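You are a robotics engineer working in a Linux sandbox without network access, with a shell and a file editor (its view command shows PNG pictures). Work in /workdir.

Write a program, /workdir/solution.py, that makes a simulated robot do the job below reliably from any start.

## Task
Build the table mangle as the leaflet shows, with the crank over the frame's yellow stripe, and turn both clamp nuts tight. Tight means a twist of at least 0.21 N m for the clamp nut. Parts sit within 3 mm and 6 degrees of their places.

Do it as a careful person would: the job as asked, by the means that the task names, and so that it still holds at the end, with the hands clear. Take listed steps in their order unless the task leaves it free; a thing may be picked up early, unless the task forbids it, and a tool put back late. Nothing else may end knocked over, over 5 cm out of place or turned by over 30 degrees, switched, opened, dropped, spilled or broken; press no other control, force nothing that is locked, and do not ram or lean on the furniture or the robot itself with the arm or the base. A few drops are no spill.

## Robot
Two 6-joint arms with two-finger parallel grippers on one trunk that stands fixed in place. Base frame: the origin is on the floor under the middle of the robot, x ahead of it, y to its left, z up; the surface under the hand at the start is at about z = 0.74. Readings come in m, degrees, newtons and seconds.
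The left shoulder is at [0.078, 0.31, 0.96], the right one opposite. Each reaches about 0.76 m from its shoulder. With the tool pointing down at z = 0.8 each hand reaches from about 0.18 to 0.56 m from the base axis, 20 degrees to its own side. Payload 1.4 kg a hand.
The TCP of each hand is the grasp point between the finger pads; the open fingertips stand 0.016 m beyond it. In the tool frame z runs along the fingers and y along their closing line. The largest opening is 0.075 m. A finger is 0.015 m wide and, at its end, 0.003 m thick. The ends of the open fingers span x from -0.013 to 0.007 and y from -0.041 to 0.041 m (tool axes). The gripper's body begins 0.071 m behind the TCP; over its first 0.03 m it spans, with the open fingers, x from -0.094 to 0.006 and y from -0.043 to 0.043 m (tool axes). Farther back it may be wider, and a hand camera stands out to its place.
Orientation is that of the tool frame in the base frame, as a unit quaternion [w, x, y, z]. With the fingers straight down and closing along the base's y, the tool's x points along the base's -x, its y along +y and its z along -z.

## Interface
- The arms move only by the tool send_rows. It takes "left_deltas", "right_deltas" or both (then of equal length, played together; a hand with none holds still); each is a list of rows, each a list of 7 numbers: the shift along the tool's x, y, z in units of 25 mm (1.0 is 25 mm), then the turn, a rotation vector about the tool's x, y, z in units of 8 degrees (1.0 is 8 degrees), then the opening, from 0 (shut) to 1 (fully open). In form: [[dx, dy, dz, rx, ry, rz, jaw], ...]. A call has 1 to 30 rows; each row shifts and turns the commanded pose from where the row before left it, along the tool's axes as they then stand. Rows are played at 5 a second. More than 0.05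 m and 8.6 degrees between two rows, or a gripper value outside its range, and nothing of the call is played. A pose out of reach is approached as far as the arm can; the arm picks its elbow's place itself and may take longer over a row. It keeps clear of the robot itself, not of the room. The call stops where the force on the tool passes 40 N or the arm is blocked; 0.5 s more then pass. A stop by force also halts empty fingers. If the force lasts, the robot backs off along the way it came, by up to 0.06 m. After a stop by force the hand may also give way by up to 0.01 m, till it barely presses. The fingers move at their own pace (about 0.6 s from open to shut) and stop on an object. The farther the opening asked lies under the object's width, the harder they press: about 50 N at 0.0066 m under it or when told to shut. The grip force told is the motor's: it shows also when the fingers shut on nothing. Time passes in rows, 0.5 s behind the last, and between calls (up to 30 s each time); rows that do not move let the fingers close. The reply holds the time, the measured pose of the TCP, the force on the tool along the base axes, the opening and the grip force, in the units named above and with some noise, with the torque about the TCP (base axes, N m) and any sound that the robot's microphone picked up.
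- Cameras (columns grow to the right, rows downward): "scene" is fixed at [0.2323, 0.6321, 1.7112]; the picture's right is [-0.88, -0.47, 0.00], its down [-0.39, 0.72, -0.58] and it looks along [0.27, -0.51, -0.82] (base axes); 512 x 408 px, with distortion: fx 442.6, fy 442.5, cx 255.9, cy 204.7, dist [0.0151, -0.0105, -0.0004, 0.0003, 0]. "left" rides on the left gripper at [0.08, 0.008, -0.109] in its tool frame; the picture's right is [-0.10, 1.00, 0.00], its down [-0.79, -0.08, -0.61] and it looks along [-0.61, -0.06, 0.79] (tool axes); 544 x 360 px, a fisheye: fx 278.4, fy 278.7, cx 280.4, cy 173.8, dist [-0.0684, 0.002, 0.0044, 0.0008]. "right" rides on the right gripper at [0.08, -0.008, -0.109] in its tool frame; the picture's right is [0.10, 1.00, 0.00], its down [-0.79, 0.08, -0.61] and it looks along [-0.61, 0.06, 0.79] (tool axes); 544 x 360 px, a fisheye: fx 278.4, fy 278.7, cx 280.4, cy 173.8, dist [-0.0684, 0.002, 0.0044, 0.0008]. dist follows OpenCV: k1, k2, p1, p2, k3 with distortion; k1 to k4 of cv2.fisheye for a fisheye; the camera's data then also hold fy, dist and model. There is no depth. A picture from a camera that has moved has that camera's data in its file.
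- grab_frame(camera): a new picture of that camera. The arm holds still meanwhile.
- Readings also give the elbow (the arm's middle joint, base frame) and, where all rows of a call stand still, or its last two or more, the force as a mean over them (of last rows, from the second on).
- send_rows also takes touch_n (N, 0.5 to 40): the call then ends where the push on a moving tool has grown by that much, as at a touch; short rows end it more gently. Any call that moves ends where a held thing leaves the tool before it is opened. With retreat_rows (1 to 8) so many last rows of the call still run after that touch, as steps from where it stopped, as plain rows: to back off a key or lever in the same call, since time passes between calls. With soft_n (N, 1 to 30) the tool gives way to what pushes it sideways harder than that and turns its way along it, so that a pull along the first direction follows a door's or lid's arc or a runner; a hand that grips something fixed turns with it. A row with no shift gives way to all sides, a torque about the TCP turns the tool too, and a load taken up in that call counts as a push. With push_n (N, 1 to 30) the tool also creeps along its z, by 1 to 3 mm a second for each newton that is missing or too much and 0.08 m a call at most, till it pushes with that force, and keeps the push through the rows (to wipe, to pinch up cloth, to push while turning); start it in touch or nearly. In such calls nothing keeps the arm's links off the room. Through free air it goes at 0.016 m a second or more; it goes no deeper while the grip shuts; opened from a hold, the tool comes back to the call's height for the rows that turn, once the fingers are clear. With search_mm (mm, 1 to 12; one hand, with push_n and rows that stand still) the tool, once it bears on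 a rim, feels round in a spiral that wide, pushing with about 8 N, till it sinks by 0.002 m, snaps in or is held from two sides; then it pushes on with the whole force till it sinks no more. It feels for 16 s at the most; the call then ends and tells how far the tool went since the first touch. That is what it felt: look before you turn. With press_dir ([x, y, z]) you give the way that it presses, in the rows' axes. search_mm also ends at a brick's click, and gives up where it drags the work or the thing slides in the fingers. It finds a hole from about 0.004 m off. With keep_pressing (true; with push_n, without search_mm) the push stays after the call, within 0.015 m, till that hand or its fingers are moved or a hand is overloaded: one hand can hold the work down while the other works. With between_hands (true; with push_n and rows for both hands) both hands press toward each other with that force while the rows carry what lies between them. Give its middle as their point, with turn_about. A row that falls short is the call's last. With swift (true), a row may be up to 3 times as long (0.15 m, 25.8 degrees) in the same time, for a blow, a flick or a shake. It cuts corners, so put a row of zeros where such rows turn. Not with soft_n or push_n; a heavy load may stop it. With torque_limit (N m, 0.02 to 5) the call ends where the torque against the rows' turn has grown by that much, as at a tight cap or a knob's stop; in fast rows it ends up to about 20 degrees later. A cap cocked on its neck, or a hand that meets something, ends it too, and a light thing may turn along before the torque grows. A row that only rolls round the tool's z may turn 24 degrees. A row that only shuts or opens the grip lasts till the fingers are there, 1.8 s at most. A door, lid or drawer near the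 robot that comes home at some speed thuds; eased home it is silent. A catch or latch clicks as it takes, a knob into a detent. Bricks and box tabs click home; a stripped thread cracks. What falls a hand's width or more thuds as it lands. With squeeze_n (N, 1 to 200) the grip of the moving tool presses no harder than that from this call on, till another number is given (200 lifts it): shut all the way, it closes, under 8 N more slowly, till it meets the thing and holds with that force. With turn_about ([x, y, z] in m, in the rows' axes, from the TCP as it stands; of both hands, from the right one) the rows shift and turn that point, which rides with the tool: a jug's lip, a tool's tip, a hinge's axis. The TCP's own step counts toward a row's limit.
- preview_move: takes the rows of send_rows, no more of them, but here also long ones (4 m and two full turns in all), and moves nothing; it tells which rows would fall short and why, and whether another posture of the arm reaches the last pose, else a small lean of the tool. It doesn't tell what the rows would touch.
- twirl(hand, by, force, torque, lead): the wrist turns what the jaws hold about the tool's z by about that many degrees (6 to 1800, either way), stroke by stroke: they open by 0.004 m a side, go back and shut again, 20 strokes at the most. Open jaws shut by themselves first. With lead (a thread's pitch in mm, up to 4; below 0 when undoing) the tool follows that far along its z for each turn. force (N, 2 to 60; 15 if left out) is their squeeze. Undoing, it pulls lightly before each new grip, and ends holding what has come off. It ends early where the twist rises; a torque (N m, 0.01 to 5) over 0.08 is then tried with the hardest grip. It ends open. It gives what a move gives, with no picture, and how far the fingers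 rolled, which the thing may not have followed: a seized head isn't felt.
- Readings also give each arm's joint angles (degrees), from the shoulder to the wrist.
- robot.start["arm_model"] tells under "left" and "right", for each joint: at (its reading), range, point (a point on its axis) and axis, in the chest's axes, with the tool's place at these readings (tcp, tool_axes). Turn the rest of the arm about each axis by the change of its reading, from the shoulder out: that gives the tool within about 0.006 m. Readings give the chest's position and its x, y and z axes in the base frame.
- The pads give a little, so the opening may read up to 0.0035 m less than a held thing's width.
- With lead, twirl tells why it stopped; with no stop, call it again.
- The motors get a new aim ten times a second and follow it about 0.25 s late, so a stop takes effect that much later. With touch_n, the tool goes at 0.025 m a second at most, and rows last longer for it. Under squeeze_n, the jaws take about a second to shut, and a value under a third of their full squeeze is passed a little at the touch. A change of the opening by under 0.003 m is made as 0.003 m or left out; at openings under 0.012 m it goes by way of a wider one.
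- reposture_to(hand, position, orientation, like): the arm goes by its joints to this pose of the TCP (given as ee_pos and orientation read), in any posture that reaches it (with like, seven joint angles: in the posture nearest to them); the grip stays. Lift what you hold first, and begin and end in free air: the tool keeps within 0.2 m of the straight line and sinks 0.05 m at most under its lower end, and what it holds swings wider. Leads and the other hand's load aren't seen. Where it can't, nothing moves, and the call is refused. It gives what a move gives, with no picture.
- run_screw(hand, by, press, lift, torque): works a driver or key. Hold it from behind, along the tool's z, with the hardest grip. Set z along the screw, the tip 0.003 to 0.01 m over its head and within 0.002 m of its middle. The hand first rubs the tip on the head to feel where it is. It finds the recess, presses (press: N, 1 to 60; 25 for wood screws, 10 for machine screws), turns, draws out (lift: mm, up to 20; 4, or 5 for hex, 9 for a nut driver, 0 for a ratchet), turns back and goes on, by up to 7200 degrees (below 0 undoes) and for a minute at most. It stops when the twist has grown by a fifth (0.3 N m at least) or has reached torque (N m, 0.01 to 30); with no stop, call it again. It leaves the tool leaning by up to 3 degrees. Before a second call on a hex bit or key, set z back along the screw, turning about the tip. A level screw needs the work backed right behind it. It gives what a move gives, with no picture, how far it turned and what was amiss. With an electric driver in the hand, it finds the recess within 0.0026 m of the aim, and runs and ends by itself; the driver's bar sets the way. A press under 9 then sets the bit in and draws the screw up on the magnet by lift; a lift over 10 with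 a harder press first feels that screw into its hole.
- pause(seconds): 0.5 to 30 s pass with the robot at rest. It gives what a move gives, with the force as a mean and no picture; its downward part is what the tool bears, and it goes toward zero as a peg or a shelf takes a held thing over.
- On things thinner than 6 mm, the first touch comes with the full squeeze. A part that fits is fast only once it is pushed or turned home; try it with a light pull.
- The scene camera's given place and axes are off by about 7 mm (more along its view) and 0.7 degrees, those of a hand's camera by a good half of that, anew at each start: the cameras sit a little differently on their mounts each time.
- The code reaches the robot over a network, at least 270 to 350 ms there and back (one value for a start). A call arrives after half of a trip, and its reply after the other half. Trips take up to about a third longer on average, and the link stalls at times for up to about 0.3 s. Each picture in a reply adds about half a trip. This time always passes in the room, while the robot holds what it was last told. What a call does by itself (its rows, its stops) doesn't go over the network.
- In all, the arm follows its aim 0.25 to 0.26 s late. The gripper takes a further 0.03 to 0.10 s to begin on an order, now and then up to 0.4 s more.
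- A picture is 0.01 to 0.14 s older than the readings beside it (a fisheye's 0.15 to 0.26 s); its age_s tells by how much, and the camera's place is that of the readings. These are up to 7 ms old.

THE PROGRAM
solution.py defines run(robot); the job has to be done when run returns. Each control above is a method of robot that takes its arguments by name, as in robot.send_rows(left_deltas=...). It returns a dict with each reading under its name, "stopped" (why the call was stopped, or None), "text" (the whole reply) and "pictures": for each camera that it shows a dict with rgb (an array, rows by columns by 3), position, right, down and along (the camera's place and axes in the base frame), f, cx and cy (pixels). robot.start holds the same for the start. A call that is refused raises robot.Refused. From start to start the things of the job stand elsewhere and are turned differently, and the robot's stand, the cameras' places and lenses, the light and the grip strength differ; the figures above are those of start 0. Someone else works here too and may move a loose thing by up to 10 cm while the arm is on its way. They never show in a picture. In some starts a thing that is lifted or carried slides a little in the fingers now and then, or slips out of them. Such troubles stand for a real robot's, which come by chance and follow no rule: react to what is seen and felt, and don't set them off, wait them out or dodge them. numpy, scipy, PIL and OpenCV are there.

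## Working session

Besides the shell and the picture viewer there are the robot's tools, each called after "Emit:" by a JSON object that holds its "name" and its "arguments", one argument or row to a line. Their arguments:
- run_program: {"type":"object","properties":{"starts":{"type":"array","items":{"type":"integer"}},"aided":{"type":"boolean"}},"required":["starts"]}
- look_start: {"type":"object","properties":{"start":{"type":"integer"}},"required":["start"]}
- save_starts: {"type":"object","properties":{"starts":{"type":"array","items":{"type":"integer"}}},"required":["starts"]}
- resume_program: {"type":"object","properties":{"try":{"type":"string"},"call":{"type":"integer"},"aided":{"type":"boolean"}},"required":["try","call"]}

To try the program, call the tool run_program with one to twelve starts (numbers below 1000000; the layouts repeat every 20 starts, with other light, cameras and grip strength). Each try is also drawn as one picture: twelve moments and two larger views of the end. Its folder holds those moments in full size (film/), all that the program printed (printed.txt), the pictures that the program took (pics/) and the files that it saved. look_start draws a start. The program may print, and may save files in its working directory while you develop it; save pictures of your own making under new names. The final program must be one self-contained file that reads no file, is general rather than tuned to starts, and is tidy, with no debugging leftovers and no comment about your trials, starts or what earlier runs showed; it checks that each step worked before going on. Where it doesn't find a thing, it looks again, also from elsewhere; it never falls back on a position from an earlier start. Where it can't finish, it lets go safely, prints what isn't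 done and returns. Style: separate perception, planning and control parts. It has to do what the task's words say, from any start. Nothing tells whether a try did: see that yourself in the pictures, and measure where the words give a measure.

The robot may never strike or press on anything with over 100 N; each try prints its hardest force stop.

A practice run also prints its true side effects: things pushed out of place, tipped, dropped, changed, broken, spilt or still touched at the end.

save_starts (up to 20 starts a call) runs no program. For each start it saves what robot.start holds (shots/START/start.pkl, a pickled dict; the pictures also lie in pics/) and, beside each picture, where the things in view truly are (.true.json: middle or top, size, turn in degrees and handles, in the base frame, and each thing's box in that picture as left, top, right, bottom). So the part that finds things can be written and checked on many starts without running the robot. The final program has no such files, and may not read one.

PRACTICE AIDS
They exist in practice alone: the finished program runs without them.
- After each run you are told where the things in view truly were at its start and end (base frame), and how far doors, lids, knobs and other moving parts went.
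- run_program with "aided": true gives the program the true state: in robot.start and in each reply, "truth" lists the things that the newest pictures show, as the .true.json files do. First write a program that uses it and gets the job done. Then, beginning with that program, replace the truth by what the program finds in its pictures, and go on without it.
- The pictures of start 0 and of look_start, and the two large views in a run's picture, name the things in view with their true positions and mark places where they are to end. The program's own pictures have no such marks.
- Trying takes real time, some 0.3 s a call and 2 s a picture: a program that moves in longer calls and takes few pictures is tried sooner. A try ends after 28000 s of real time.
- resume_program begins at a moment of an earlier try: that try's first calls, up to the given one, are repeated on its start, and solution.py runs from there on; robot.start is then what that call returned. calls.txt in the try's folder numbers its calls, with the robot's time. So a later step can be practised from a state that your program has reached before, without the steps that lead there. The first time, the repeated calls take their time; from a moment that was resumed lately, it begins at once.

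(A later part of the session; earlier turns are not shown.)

Emit:
{"name": "run_program", "arguments": {
  "starts": [0,5,8],
  "aided": true
}}

```text
start 0: the program ran to its end; ended at 144 s after 82 calls; force stops 0; side effects: none; picture: runs/025_start0/film.png
truly, at the start (base frame, m): mangle frame middle [0.555, 0.059, 0.836], turned -93.0 degrees; crank roller middle [0.548, 0.279, 0.759], turned 8.0 degrees; pressure roller middle [0.503, 0.362, 0.766], turned 8.0 degrees; drip pan middle [0.616, 0.486, 0.75], turned 22.0 degrees; mangle top bar middle [0.573, -0.191, 0.766], turned 5.0 degrees; bearing block middle [0.343, 0.248, 0.753], turned 43.0 degrees; feed board middle [0.515, -0.384, 0.758], turned 12.0 degrees; rubber spring middle [0.488, -0.118, 0.748], turned -55.0 degrees; bearing block middle [0.359, 0.038, 0.753], turned -136.0 degrees; feed board middle [0.499, -0.311, 0.758], turned 12.0 degrees; rubber spring middle [0.426, 0.033, 0.748], turned 116.0 degrees; clamp nut middle [0.371, -0.098, 0.747], turned -85.0 degrees; clamp nut middle [0.327, -0.163, 0.747], turned -124.0 degrees; ribbed board middle [0.497, -0.301, 0.747], turned -78.0 degrees; roller rest middle [0.508, 0.327, 0.754], turned -82.0 degrees
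truly, at the end (base frame, m): mangle frame middle [0.555, 0.059, 0.836], turned -93.0 degrees; crank roller middle [0.548, 0.279, 0.759], turned 8.0 degrees; pressure roller middle [0.503, 0.362, 0.766], turned 8.0 degrees; drip pan middle [0.616, 0.486, 0.75], turned 22.0 degrees; mangle top bar middle [0.573, -0.191, 0.766], turned 5.0 degrees; bearing block middle [0.343, 0.248, 0.753], turned 43.0 degrees; feed board middle [0.515, -0.384, 0.758], turned 12.0 degrees; rubber spring middle [0.488, -0.118, 0.748], turned -55.0 degrees; bearing block middle [0.359, 0.038, 0.753], turned -136.0 degrees; feed board middle [0.499, -0.311, 0.758], turned 12.0 degrees; rubber spring middle [0.426, 0.033, 0.748], turned 116.0 degrees; clamp nut middle [0.371, -0.098, 0.747], turned -85.0 degrees; clamp nut middle [0.327, -0.163, 0.747], turned -124.0 degrees; roller rest middle [0.508, 0.327, 0.754], turned -82.0 degrees; ribbed board middle [0.497, -0.301, 0.747], turned -78.0 degrees
[82 144s] end, cpu 1

start 5: the program ran to its end; ended at 73 s after 57 calls; force stops 0; side effects: none; picture: runs/025_start5/film.png
truly, at the start (base frame, m): mangle frame middle [0.516, -0.036, 0.836], turned -87.0 degrees; crank roller middle [0.475, 0.178, 0.759], turned 3.0 degrees; pressure roller middle [0.437, 0.264, 0.766], turned 3.0 degrees; drip pan middle [0.491, 0.427, 0.75], turned 41.0 degrees; mangle top bar middle [0.485, -0.244, 0.767], turned 176.0 degrees; bearing block middle [0.309, 0.082, 0.753], turned 46.0 degrees; feed board middle [0.567, -0.445, 0.758], turned -2.0 degrees; rubber spring middle [0.288, 0.183, 0.748], turned 129.0 degrees; bearing block middle [0.369, -0.04, 0.753], turned -92.0 degrees; feed board middle [0.569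, -0.37, 0.758], turned -2.0 degrees; rubber spring middle [0.382, -0.111, 0.748], turned 63.0 degrees; clamp nut middle [0.32, -0.192, 0.747], turned -20.0 degrees; clamp nut middle [0.314, -0.124, 0.747], turned -176.0 degrees; roller rest middle [0.439, 0.229, 0.754], turned -87.0 degrees; ribbed board middle [0.57, -0.36, 0.747], turned -92.0 degrees
truly, at the end (base frame, m): mangle frame middle [0.516, -0.036, 0.836], turned -87.0 degrees; crank roller middle [0.475, 0.178, 0.759], turned 3.0 degrees; pressure roller middle [0.437, 0.264, 0.766], turned 3.0 degrees; drip pan middle [0.491, 0.427, 0.75], turned 41.0 degrees; mangle top bar middle [0.485, -0.244, 0.767], turned 176.0 degrees; bearing block middle [0.309, 0.082, 0.753], turned 46.0 degrees; feed board middle [0.567, -0.445, 0.758], turned -2.0 degrees; rubber spring middle [0.288, 0.183, 0.748], turned 129.0 degrees; bearing block middle [0.369, -0.04, 0.753], turned -92.0 degrees; feed board middle [0.569, -0.37, 0.758], turned -2.0 degrees; rubber spring middle [0.382, -0.111, 0.748], turned 63.0 degrees; clamp nut middle [0.32, -0.192, 0.747], turned -20.0 degrees; clamp nut middle [0.314, -0.124, 0.747], turned -176.0 degrees; roller rest middle [0.439, 0.229, 0.754], turned -87.0 degrees; ribbed board middle [0.57, -0.36, 0.747], turned -92.0 degrees
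<module>:14 
move:1455 stopped = self.play({arm: orders + (fading(orders[-1]) if settle else [])})
play:1441 self.reply = self.robot.send_rows(**{arm.side + "_deltas": arm.rows(qs) for arm, qs in bat
call:1853 rep = getattr(s.robot, name)(**kw); s.n += 1
call:67 return self._answer()
_answer:53 raise Refused(got["refused"]) Refused('row 1 steps farther than a row can; nothing moved')
[56 72s] end, cpu 1

start 8: the program ran to its end; ended at 144 s after 82 calls; force stops 0; side effects: none; picture: runs/025_start8/film.png
truly, at the start (base frame, m): mangle frame middle [0.483, 0.002, 0.836], turned 115.0 degrees; crank roller middle [0.458, 0.224, 0.759], turned 1.0 degrees; pressure roller middle [0.424, 0.312, 0.766], turned 1.0 degrees; drip pan middle [0.535, 0.436, 0.75], turned 170.0 degrees; mangle top bar middle [0.488, -0.232, 0.768], turned 169.0 degrees; bearing block middle [0.244, 0.152, 0.753], turned 108.0 degrees; feed board middle [0.384, -0.394, 0.758], turned -16.0 degrees; rubber spring middle [0.251, -0.195, 0.748], turned -61.0 degrees; bearing block middle [0.293, 0.083, 0.753], turned -65.0 degrees; feed board middle [0.405, -0.322, 0.758], turned -16.0 degrees; rubber spring middle [0.324, -0.031, 0.748], turned 103.0 degrees; clamp nut middle [0.23, -0.305, 0.747], turned -11.0 degrees; clamp nut middle [0.318, -0.081, 0.747], turned 156.0 degrees; roller rest middle [0.425, 0.277, 0.754], turned -89.0 degrees; ribbed board middle [0.408, -0.312, 0.747], turned -106.0 degrees
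truly, at the end (base frame, m): mangle frame middle [0.483, 0.002, 0.836], turned 115.0 degrees; crank roller middle [0.458, 0.224, 0.759], turned 1.0 degrees; pressure roller middle [0.424, 0.312, 0.766], turned 1.0 degrees; drip pan middle [0.535, 0.436, 0.75], turned 170.0 degrees; mangle top bar middle [0.488, -0.232, 0.768], turned 169.0 degrees; bearing block middle [0.244, 0.152, 0.753], turned 108.0 degrees; feed board middle [0.384, -0.394, 0.758], turned -16.0 degrees; rubber spring middle [0.251, -0.195, 0.748], turned -61.0 degrees; bearing block middle [0.293, 0.083, 0.753], turned -65.0 degrees; feed board middle [0.405, -0.322, 0.758], turned -16.0 degrees; rubber spring middle [0.324, -0.031, 0.748], turned 103.0 degrees; clamp nut middle [0.23, -0.305, 0.747], turned -11.0 degrees; clamp nut middle [0.318, -0.081, 0.747], turned 156.0 degrees; roller rest middle [0.425, 0.277, 0.754], turned -89.0 degrees; ribbed board middle [0.408, -0.312, 0.747], turned -106.0 degrees; leaflet middle [0.728, 0.052, 0.873], turned -89.0 degrees
[82 143s] end, cpu 1
```

```bash
cd /workdir; cut -c1-200 runs/025*/dev.txt
```

```text
[10 21s] R 0.5 0.5/0.3 0.8/0.7 0.8/-0.8 0.4/0.1 0.5/-0.2 0.3/-0.3 0.5/-0.3 0.8/1.7 1.2/-0.4
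[19 36s] R 0.5 0.9/1.0 0.9/-0.2 0.7/-1.2 1.5/0.2 0.8/0.2 1.4/-0.3 0.8/-0.5 1.4/-0.4 1.6/3.5
[28 52s] R 0.5 0.5/-0.7 0.6/1.1 1.1/-3.6 1.0/-1.8 0.4/-0.2 0.7/-0.1 0.8/-0.2 0.9/2.2 1.4/0.7
[37 67s] R 0.8 1.1/-1.1 0.5/-0.2 1.2/-1.9 2.0/-0.2 0.5/1.2 0.5/0.7 1.4/-2.0 1.5/-0.3 0.8/0.6
[46 82s] R 0.8 1.0/1.1 1.5/1.5 1.2/-0.5 1.6/0.0 0.7/0.0 0.5/-1.4 0.8/0.3 1.2/2.8 2.0/-1.6
[55 98s] R 0.8 1.0/-0.6 1.8/-0.6 1.8/0.6 1.4/-1.2 1.7/0.2 1.2/0.3 2.0/1.1 1.4/0.4 0.8/0.7
[64 113s] R 1.0 0.7/0.5 1.7/-0.3 0.7/1.5 1.0/-2.4 0.7/-1.0 0.6/-0.3 1.4/0.5 1.3/0.5 0.5/-0.0
[73 129s] R 1.0 1.7/0.1 1.1/-0.5 2.1/-0.9 1.9/0.8 0.5/0.6 0.9/-0.9 1.0/-1.0 1.9/0.2 1.8/-0.5
[82 144s] R 1.0 0.3/0.9 1.0/-2.3 2.0/-1.8 2.2/-0.1 1.1/-1.9 2.1/-1.2 1.5/1.1 1.1/-0.4 0.8/0.8
[82 144s] end, cpu 1
[2 7s] TEXT right hand out of reach, approached as far as the arm can: row 6 (row 6: the arm would meet the other arm; short by 0.024 m and 5.0 degrees)
[3 8s] TEXT right hand out of reach, approached as far as the arm can: row 1 (row 1: the arm would meet the other arm; short by 0.032 m and 6.0 degrees)
[4 9s] TEXT right hand out of reach, approached as far as the arm can: row 1 (row 1: the arm would meet the other arm; short by 0.033 m and 6.0 degrees)
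[5 10s] TEXT right hand out of reach, approached as far as the arm can: row 1 (row 1: the arm would meet the other arm; short by 0.035 m and 6.0 degrees)
[6 11s] TEXT right hand out of reach, approached as far as the arm can: row 1 (row 1: the arm would meet the other arm; short by 0.036 m and 7.0 degrees)
[7 12s] TEXT right hand out of reach, approached as far as the arm can: row 1 (row 1: the arm would meet the other arm; short by 0.037 m and 7.0 degrees)
[8 13s] TEXT right hand out of reach, approached as far as the arm can: row 1 (row 1: the arm would meet the other arm; short by 0.039 m and 7.0 degrees)
[9 14s] TEXT right hand out of reach, approached as far as the arm can: row 2 (row 2: the arm would meet the other arm; short by 0.026 m and 4.0 degrees)
[10 16s] TEXT right hand out of reach, approached as far as the arm can: row 2 (row 2: the arm would meet the other arm; short by 0.021 m and 3.0 degrees)
[10 16s] R 0.5 73.5/4.2 73.4/7.3 73.3/9.3 73.2/10.9 73.2/12.4 73.1/12.5 73.0/12.5 72.7/15.7 72.4/21.8
[11 17s] TEXT right hand out of reach, approached as far as the arm can: row 3 (row 3: joint 4 at its end (1 is at the shoulder); short by 0.009 m and 1.0 degrees)
[13 20s] TEXT right hand out of reach, approached as far as the arm can: row 4 (row 4: the arm would meet the other arm; short by 0.013 m and 2.0 degrees)
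[14 21s] TEXT right hand out of reach, approached as far as the arm can: row 1 (row 1: the arm would meet the other arm; short by 0.023 m and 3.0 degrees)
[15 22s] TEXT right hand out of reach, approached as far as the arm can: row 1 (row 1: the arm would meet the other arm; short by 0.024 m and 3.0 degrees)
[16 23s] TEXT right hand out of reach, approached as far as the arm can: row 1 (row 1: the arm would meet the other arm; short by 0.026 m and 3.0 degrees)
[17 24s] TEXT right hand out of reach, approached as far as the arm can: row 1 (row 1: the arm would meet the other arm; short by 0.026 m and 3.0 degrees)
[18 25s] TEXT right hand out of reach, approached as far as the arm can: row 1 (row 1: the arm would meet the other arm; short by 0.025 m and 3.0 degrees)
[19 26s] TEXT right hand out of reach, approached as far as the arm can: row 2 (row 2: the arm would meet the other arm; short by 0.008 m and 1.0 degrees)
[20 27s] TEXT right hand out of reach, approached as far as the arm can: row 1 (row 1: the arm would meet the other arm; short by 0.017 m and 2.0 degrees)
[20 27s] R 0.5 148.3/68.2 21.2/9.7 21.1/11.6 21.1/13.1 21.1/14.5 20.9/13.9 20.9/13.2 20.9/16.2 22.3/16.9
[21 29s] TEXT right hand out of reach, approached as far as the arm can: row 2 (row 2: the arm would meet the other arm; short by 0.023 m and 2.0 degrees)
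[22 30s] TEXT right hand out of reach, approached as far as the arm can: row 1 (row 1: the arm would meet the other arm; short by 0.022 m and 6.0 degrees)
[23 31s] TEXT right hand out of reach, approached as far as the arm can: row 1 (row 1: the arm would meet the other arm; short by 0.022 m and 5.0 degrees)
[24 32s] TEXT right hand out of reach, approached as far as the arm can: row 1 (row 1: the arm would meet the other arm; short by 0.025 m and 6.0 degrees)
[25 33s] TEXT right hand out of reach, approached as far as the arm can: row 2 (row 2: the arm would meet the other arm; short by 0.008 m and 2.0 degrees)
[26 34s] TEXT right hand out of reach, approached as far as the arm can: row 1 (row 1: the arm would meet the other arm; short by 0.026 m and 6.0 degrees)
[27 35s] TEXT right hand out of reach, approached as far as the arm can: row 2 (row 2: the arm would meet the other arm; short by 0.013 m and 3.0 degrees)
[28 37s] TEXT right hand out of reach, approached as far as the arm can: row 3 (row 3: the arm would meet the other arm; short by 0.006 m and 1.0 degrees)
[29 38s] TEXT right hand out of reach, approached as far as the arm can: row 1 (row 1: the arm would meet the other arm; short by 0.035 m and 7.0 degrees)
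[29 38s] R 0.5 69.6/38.2 70.0/41.3 69.7/44.1 70.0/45.6 43.9/22.9 41.6/21.8 24.1/0.9 49.7/2.4 48.7/9.8
[30 40s] TEXT right hand out of reach, approached as far as the arm can: row 6 (row 6: joint 4 at its end (1 is at the shoulder); short by 0.038 m and 6.0 degrees)
[31 42s] TEXT right hand out of reach, approached as far as the arm can: row 6 (row 6: the arm would meet the other arm; short by 0.011 m and 2.0 degrees)
[32 43s] TEXT right hand out of reach, approached as far as the arm can: row 1 (row 1: the arm would meet the other arm; short by 0.023 m and 4.0 degrees)
[33 44s] TEXT right hand out of reach, approached as far as the arm can: row 1 (row 1: the arm would meet the other arm; short by 0.029 m and 4.0 degrees)
[34 45s] TEXT right hand out of reach, approached as far as the arm can: row 1 (row 1: the arm would meet the other arm; short by 0.03 m and 4.0 degrees)
[35 46s] TEXT right hand out of reach, approached as far as the arm can: row 1 (row 1: the arm would meet the other arm; short by 0.031 m and 4.0 degrees)
[36 47s] TEXT right hand out of reach, approached as far as the arm can: row 1 (row 1: the arm would meet the other arm; short by 0.031 m and 4.0 degrees)
[37 48s] TEXT right hand out of reach, approached as far as the arm can: row 2 (row 2: the arm would meet the other arm; short by 0.01 m and 1.0 degrees)
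[38 50s] R 0.8 251.8/54.0 29.4/-6.0 29.5/-4.1 29.5/-2.6 29.4/-1.1 29.4/-1.2 29.5/-1.2 29.5/1.8 82.9/-35.9
[39 52s] TEXT right hand out of reach, approached as far as the arm can: row 5 (row 5: joint 4 at its end (1 is at the shoulder); short by 0.011 m and 2.0 degrees)
[40 54s] TEXT right hand out of reach, approached as far as the arm can: row 6 (row 6: the arm would meet the other arm; short by 0.045 m and 5.0 degrees)
[41 56s] TEXT right hand out of reach, approached as far as the arm can: row 1 (row 1: the arm would meet the other arm; short by 0.022 m and 3.0 degrees)
[42 56s] TEXT right hand out of reach, approached as far as the arm can: row 1 (row 1: the arm would meet the other arm; short by 0.043 m and 6.0 degrees)
[43 58s] TEXT right hand out of reach, approached as far as the arm can: row 1 (row 1: the arm would meet the other arm; short by 0.041 m and 6.0 degrees)
[44 58s] TEXT right hand out of reach, approached as far as the arm can: row 1 (row 1: the arm would meet the other arm; short by 0.041 m and 6.0 degrees)
[45 60s] TEXT right hand out of reach, approached as far as the arm can: row 1 (row 1: the arm would meet the other arm; short by 0.038 m and 6.0 degrees)
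[46 61s] TEXT right hand out of reach, approached as far as the arm can: row 2 (row 2: the arm would meet the other arm; short by 0.012 m and 2.0 degrees)
[47 62s] TEXT right hand out of reach, approached as far as the arm can: row 2 (row 2: the arm would meet the other arm; short by 0.009 m and 2.0 degrees)
[47 62s] R 0.8 240.9/17.9 47.9/-3.2 47.5/-1.2 47.4/0.3 47.4/1.7 47.5/1.7 47.5/1.7 47.7/4.6 47.7/10.6
[48 63s] TEXT right hand out of reach, approached as far as the arm can: row 3 (row 3: joint 4 at its end (1 is at the shoulder); short by 0.016 m and 3.0 degrees)
[49 65s] TEXT right hand out of reach, approached as far as the arm can: row 4 (row 4: the arm would meet the other arm; short by 0.029 m and 5.0 degrees)
[50 66s] TEXT right hand out of reach, approached as far as the arm can: row 1 (row 1: the arm would meet the other arm; short by 0.035 m and 6.0 degrees)
[51 67s] TEXT right hand out of reach, approached as far as the arm can: row 1 (row 1: the arm would meet the other arm; short by 0.037 m and 6.0 degrees)
[52 68s] TEXT right hand out of reach, approached as far as the arm can: row 1 (row 1: the arm would meet the other arm; short by 0.037 m and 6.0 degrees)
[53 69s] TEXT right hand out of reach, approached as far as the arm can: row 1 (row 1: the arm would meet the other arm; short by 0.039 m and 6.0 degrees)
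[54 70s] TEXT right hand out of reach, approached as far as the arm can: row 1 (row 1: the arm would meet the other arm; short by 0.04 m and 6.0 degrees)
[55 71s] TEXT right hand out of reach, approached as far as the arm can: row 2 (row 2: the arm would meet the other arm; short by 0.025 m and 4.0 degrees)
[56 72s] TEXT right hand out of reach, approached as far as the arm can: row 1 (row 1: the arm would meet the other arm; short by 0.034 m and 4.0 degrees)
[56 72s] R 0.8 182.1/28.9 70.1/4.8 69.9/6.7 69.8/8.2 69.8/9.7 69.7/9.7 69.7/9.7 67.6/12.6 67.6/18.6
[56 72s] end, cpu 1
[10 21s] R 0.5 0.6/0.2 1.3/1.8 1.0/-0.7 0.8/0.6 0.6/1.4 1.4/0.4 0.3/-0.9 0.7/1.3 1.5/-2.2
[19 36s] R 0.5 0.6/-0.5 1.1/0.6 1.1/-0.6 1.3/-0.3 0.7/-0.3 0.8/-0.3 0.9/0.8 1.1/-0.4 0.8/0.8
[28 51s] R 0.5 0.3/-0.3 0.4/0.1 0.5/-0.2 0.8/0.3 0.4/-0.1 1.0/-0.7 0.9/-0.5 0.4/2.1 1.4/-2.2
[37 66s] R 0.8 0.5/0.0 0.7/2.6 0.3/-1.3 1.2/-1.6 1.5/-0.4 2.0/1.5 0.9/1.2 1.9/1.4 2.4/-1.2
[46 81s] R 0.8 0.5/-0.0 1.4/2.5 1.1/-2.7 1.2/0.7 0.6/1.6 1.2/0.1 0.8/-0.2 1.7/1.6 1.1/-1.5
[55 97s] R 0.8 1.2/0.3 1.2/1.8 1.7/-3.8 1.9/-0.8 1.1/-1.2 1.1/-1.5 1.2/-0.4 1.5/0.8 1.7/-0.7
[64 112s] R 1.0 0.9/0.5 1.3/-0.9 0.9/-0.2 0.9/-0.9 1.9/-0.4 0.9/-1.0 2.0/0.2 1.5/0.3 1.2/-0.5
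[73 128s] R 1.0 1.5/-1.2 0.9/1.3 1.1/-0.3 1.2/-1.0 1.7/-0.3 2.4/-0.5 2.5/0.3 1.6/2.0 1.4/0.0
[82 143s] R 1.0 1.1/2.0 0.7/0.9 1.3/-2.4 2.4/1.8 1.7/1.7 1.7/-0.2 0.9/0.0 2.4/-0.6 1.2/0.1
[82 143s] end, cpu 1
```

```bash
cd /workdir; ls; wc -l src/*.py; cat src/a_geometry.py src/b_kinematics.py
```

```text
FP.pkl
ed.py
exp1.py
kin.pkl
kin2.pkl
lg.py
lib.py
mk.py
mkx.py
mont.py
off.py
old
p1.py
p2.py
p2all.sh
p3.py
picl.py
pics
plot.py
q1.py
r1.py
r10.py
r11.py
r12.py
r13.py
r14.py
r2.py
r3.py
r4.py
r5.py
r6.py
r7.py
r8.py
r9.py
rays.pkl
refine.py
rp.py
runs
shots
solution.py
src
start0
t0.py
t1.py
t10.py
t11.py
t2.py
t3.py
t4.py
t5.py
t6.py
t7.py
t8.py
t9.py
truth.py
up.py
v
v004.pkl
   115 src/a_geometry.py
    76 src/b_kinematics.py
   104 src/c_solids.py
   123 src/d_shapes.py
   239 src/e_vision.py
   184 src/f_belief.py
    39 src/g1_ground.py
    62 src/g2_sight.py
   402 src/h_planning.py
   143 src/i_control.py
   333 src/j_job.py
    76 src/x_base.py
    59 src/x_params.py
   174 src/z_dev.py
  2129 total
"""Builds the table mangle: drip pan, rollers, blocks, springs, boards, top bar and nuts.

Lengths are in metres and poses are 4 x 4 matrices; the shapes of the parts are in millimetres.
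"""
import collections
import functools
import itertools
import math

import cv2
import numpy as np
from scipy.ndimage import gaussian_filter1d
from scipy.sparse.csgraph import dijkstra
from scipy.spatial import ConvexHull
from scipy.spatial.transform import Rotation

MM = 0.001
UP = np.array([0.0, 0.0, 1.0])


# ======================================================================================
# Geometry
# ======================================================================================

def rot(vector):
    return cv2.Rodrigues(np.asarray(vector, float))[0]


def rotvec(R):
    sine = np.array([R[2, 1] - R[1, 2], R[0, 2] - R[2, 0], R[1, 0] - R[0, 1]]) / 2
    size, cosine = math.sqrt(sine @ sine), (np.trace(R) - 1) / 2
    if cosine < -0.99:
        return Rotation.from_matrix(R).as_rotvec()
    return sine * math.atan2(size, cosine) / max(size, 1e-12)


def rx(degrees):
    return rot([np.radians(degrees), 0, 0])


def ry(degrees):
    return rot([0, np.radians(degrees), 0])


def rz(degrees):
    return rot([0, 0, np.radians(degrees)])


def pose(R=None, p=(0, 0, 0)):
    T = np.eye(4)
    if R is not None:
        T[:3, :3] = R
    T[:3, 3] = p
    return T


def shift(x=0.0, y=0.0, z=0.0):
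    return pose(None, (x, y, z))


def inv(T):
    return pose(T[:3, :3].T, -T[:3, :3].T @ T[:3, 3])


def apply(T, points):
    return np.asarray(points) @ T[:3, :3].T + T[:3, 3]


def screw(x):
    """The pose after a small steady motion with velocity x[:3] and turn x[3:]."""
    half = rot(x[3:] / 2)
    return pose(half @ half, half @ x[:3])


def unscrew(T):
    turn = rotvec(T[:3, :3])
    return np.r_[rot(-turn / 2) @ T[:3, 3], turn]


def adjoint(T):
    """Takes such motions from the frame T to the frame that T is given in."""
    A = np.zeros((6, 6))
    A[:3, :3] = A[3:, 3:] = T[:3, :3]
    A[:3, 3:] = np.cross(T[:3, 3], T[:3, :3].T).T
    return A


def spread(millimetres, degrees):
    """The covariance of a pose, from one or three deviations each of place and turn."""
    return np.diag(np.r_[np.ones(3) * millimetres * MM, np.ones(3) * np.radians(degrees)] ** 2)


def blend(A, B, share):
    turn = rotvec(A[:3, :3].T @ B[:3, :3])
    return pose(A[:3, :3] @ rot(turn * share), A[:3, 3] + share * (B[:3, 3] - A[:3, 3]))


def gap(A, B):
    """Distance and angle (degrees) between two poses."""
    turn = rotvec(A[:3, :3].T @ B[:3, :3])
    return np.linalg.norm(A[:3, 3] - B[:3, 3]), np.degrees(np.linalg.norm(turn))


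def heading(T):
    return np.degrees(np.arctan2(T[1, 0], T[0, 0]))


def wrap(degrees, period=360.0):
    return (degrees + period / 2) % period - period / 2


def unit(v):
    return v / np.maximum(np.linalg.norm(v, axis=-1, keepdims=True), 1e-12)


# ======================================================================================
# Kinematics of the arms (joint angles in degrees)
# ======================================================================================

SIDES = {"left": 1, "right": -1}
TABLE = 0.74
DOWN = np.diag([-1.0, 1.0, -1.0])
JOINT_AXES = np.array([[0, 0, 1], [0, 1, 0], [0, 1, 0], [0, 1, 0], [1, 0, 0], [0, 0, 1]], float)
JOINT_POINTS = np.array([[0, 0, 0], [0.02, 0, 0], [0.02, 0, 0.264], [0.265, 0, 0.324],
                         [0.265, 0, 0.25], [0.265, 0, 0.2147]])
JOINT_REST = np.array([0, 0, 90, 90, 0, 0.0])
JOINT_LOW = np.array([-120, -88, 0, -88, -88, -118.0])
JOINT_HIGH = np.array([120, 118, 175, 88, 88, 118.0])
TOOL_AT_REST = pose(DOWN, (0.221, 0, 0.0837))
WRIST_IN_TOOL = np.array([-0.044, 0, -0.1663])
UPPER_ARM, FOREARM, FOREARM_BEND = 0.264, math.hypot(0.245, 0.06), math.atan2(0.06, 0.245)


def arm_base(side):
    return np.array([0.06, 0.3 * SIDES[side], 0.96])


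def tool_axes(yaw, tilt=0.0, roll=0.0):
    """Fingers down with the camera behind them, then tilted forward and turned."""
    return rz(yaw) @ ry(-tilt) @ rx(roll) @ DOWN


def links(side, q):
    """How each of the six links is displaced from the posture of rest."""
    T, chain = pose(None, arm_base(side)), []
    for axis, point, angle in zip(JOINT_AXES, JOINT_POINTS, np.radians(q - JOINT_REST)):
        R = rot(axis * angle)
        T = T @ pose(R, point - R @ point)
        chain.append(T)
    return np.array(chain)


def forward(side, q):
    return links(side, q)[-1] @ TOOL_AT_REST


def joint_twists(side, q, about=(0, 0, 0)):
    """Columns: the velocity of a point and the turn that each joint gives, per radian."""
    chain = links(side, q)
    axes = np.einsum("jab,jb->ja", chain[:, :3, :3], JOINT_AXES)
    points = np.einsum("jab,jb->ja", chain[:, :3, :3], JOINT_POINTS) + chain[:, :3, 3]
    return np.c_[np.cross(axes, np.asarray(about) - points), axes].T


def inverse(side, T):
    """Joint angles for a pose of the tool, or None if it is too far away."""
    x, y, z = T[:3, 3] + T[:3, :3] @ WRIST_IN_TOOL - arm_base(side)
    swing = math.degrees(math.atan2(y, x))
    R = rz(-swing) @ T[:3, :3]
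    sway = math.degrees(math.asin(min(1.0, max(-1.0, R[1, 2]))))
    pitch = math.atan2(-R[0, 2], -R[2, 2])
    rest = (ry(math.degrees(pitch)) @ rx(sway)).T @ R @ DOWN
    out, up = math.hypot(x, y) - 0.02 + 0.074 * math.sin(pitch), z + 0.074 * math.cos(pitch)
    cosine = (out ** 2 + up ** 2 - UPPER_ARM ** 2 - FOREARM ** 2) / (2 * UPPER_ARM * FOREARM)
    if abs(cosine) > 1:
        return None
    bend = math.acos(cosine)
    shoulder = math.atan2(out, up) - math.atan2(FOREARM * math.sin(bend), UPPER_ARM + FOREARM * cosine)
    elbow = bend + FOREARM_BEND
    return np.array([swing, *np.degrees([shoulder, elbow, math.pi + pitch - shoulder - elbow]),
                     sway, heading(rest)])


def joint_room(q):
    """Degrees left to the nearest end of a joint's range, or millimetres to the end of the reach."""
    if q is None:
        return -math.inf
    slack = (UPPER_ARM + FOREARM) / MM * (1 - math.cos((math.radians(q[2]) - FOREARM_BEND) / 2))
    return min(np.min(q - JOINT_LOW), np.min(JOINT_HIGH - q), slack)
```

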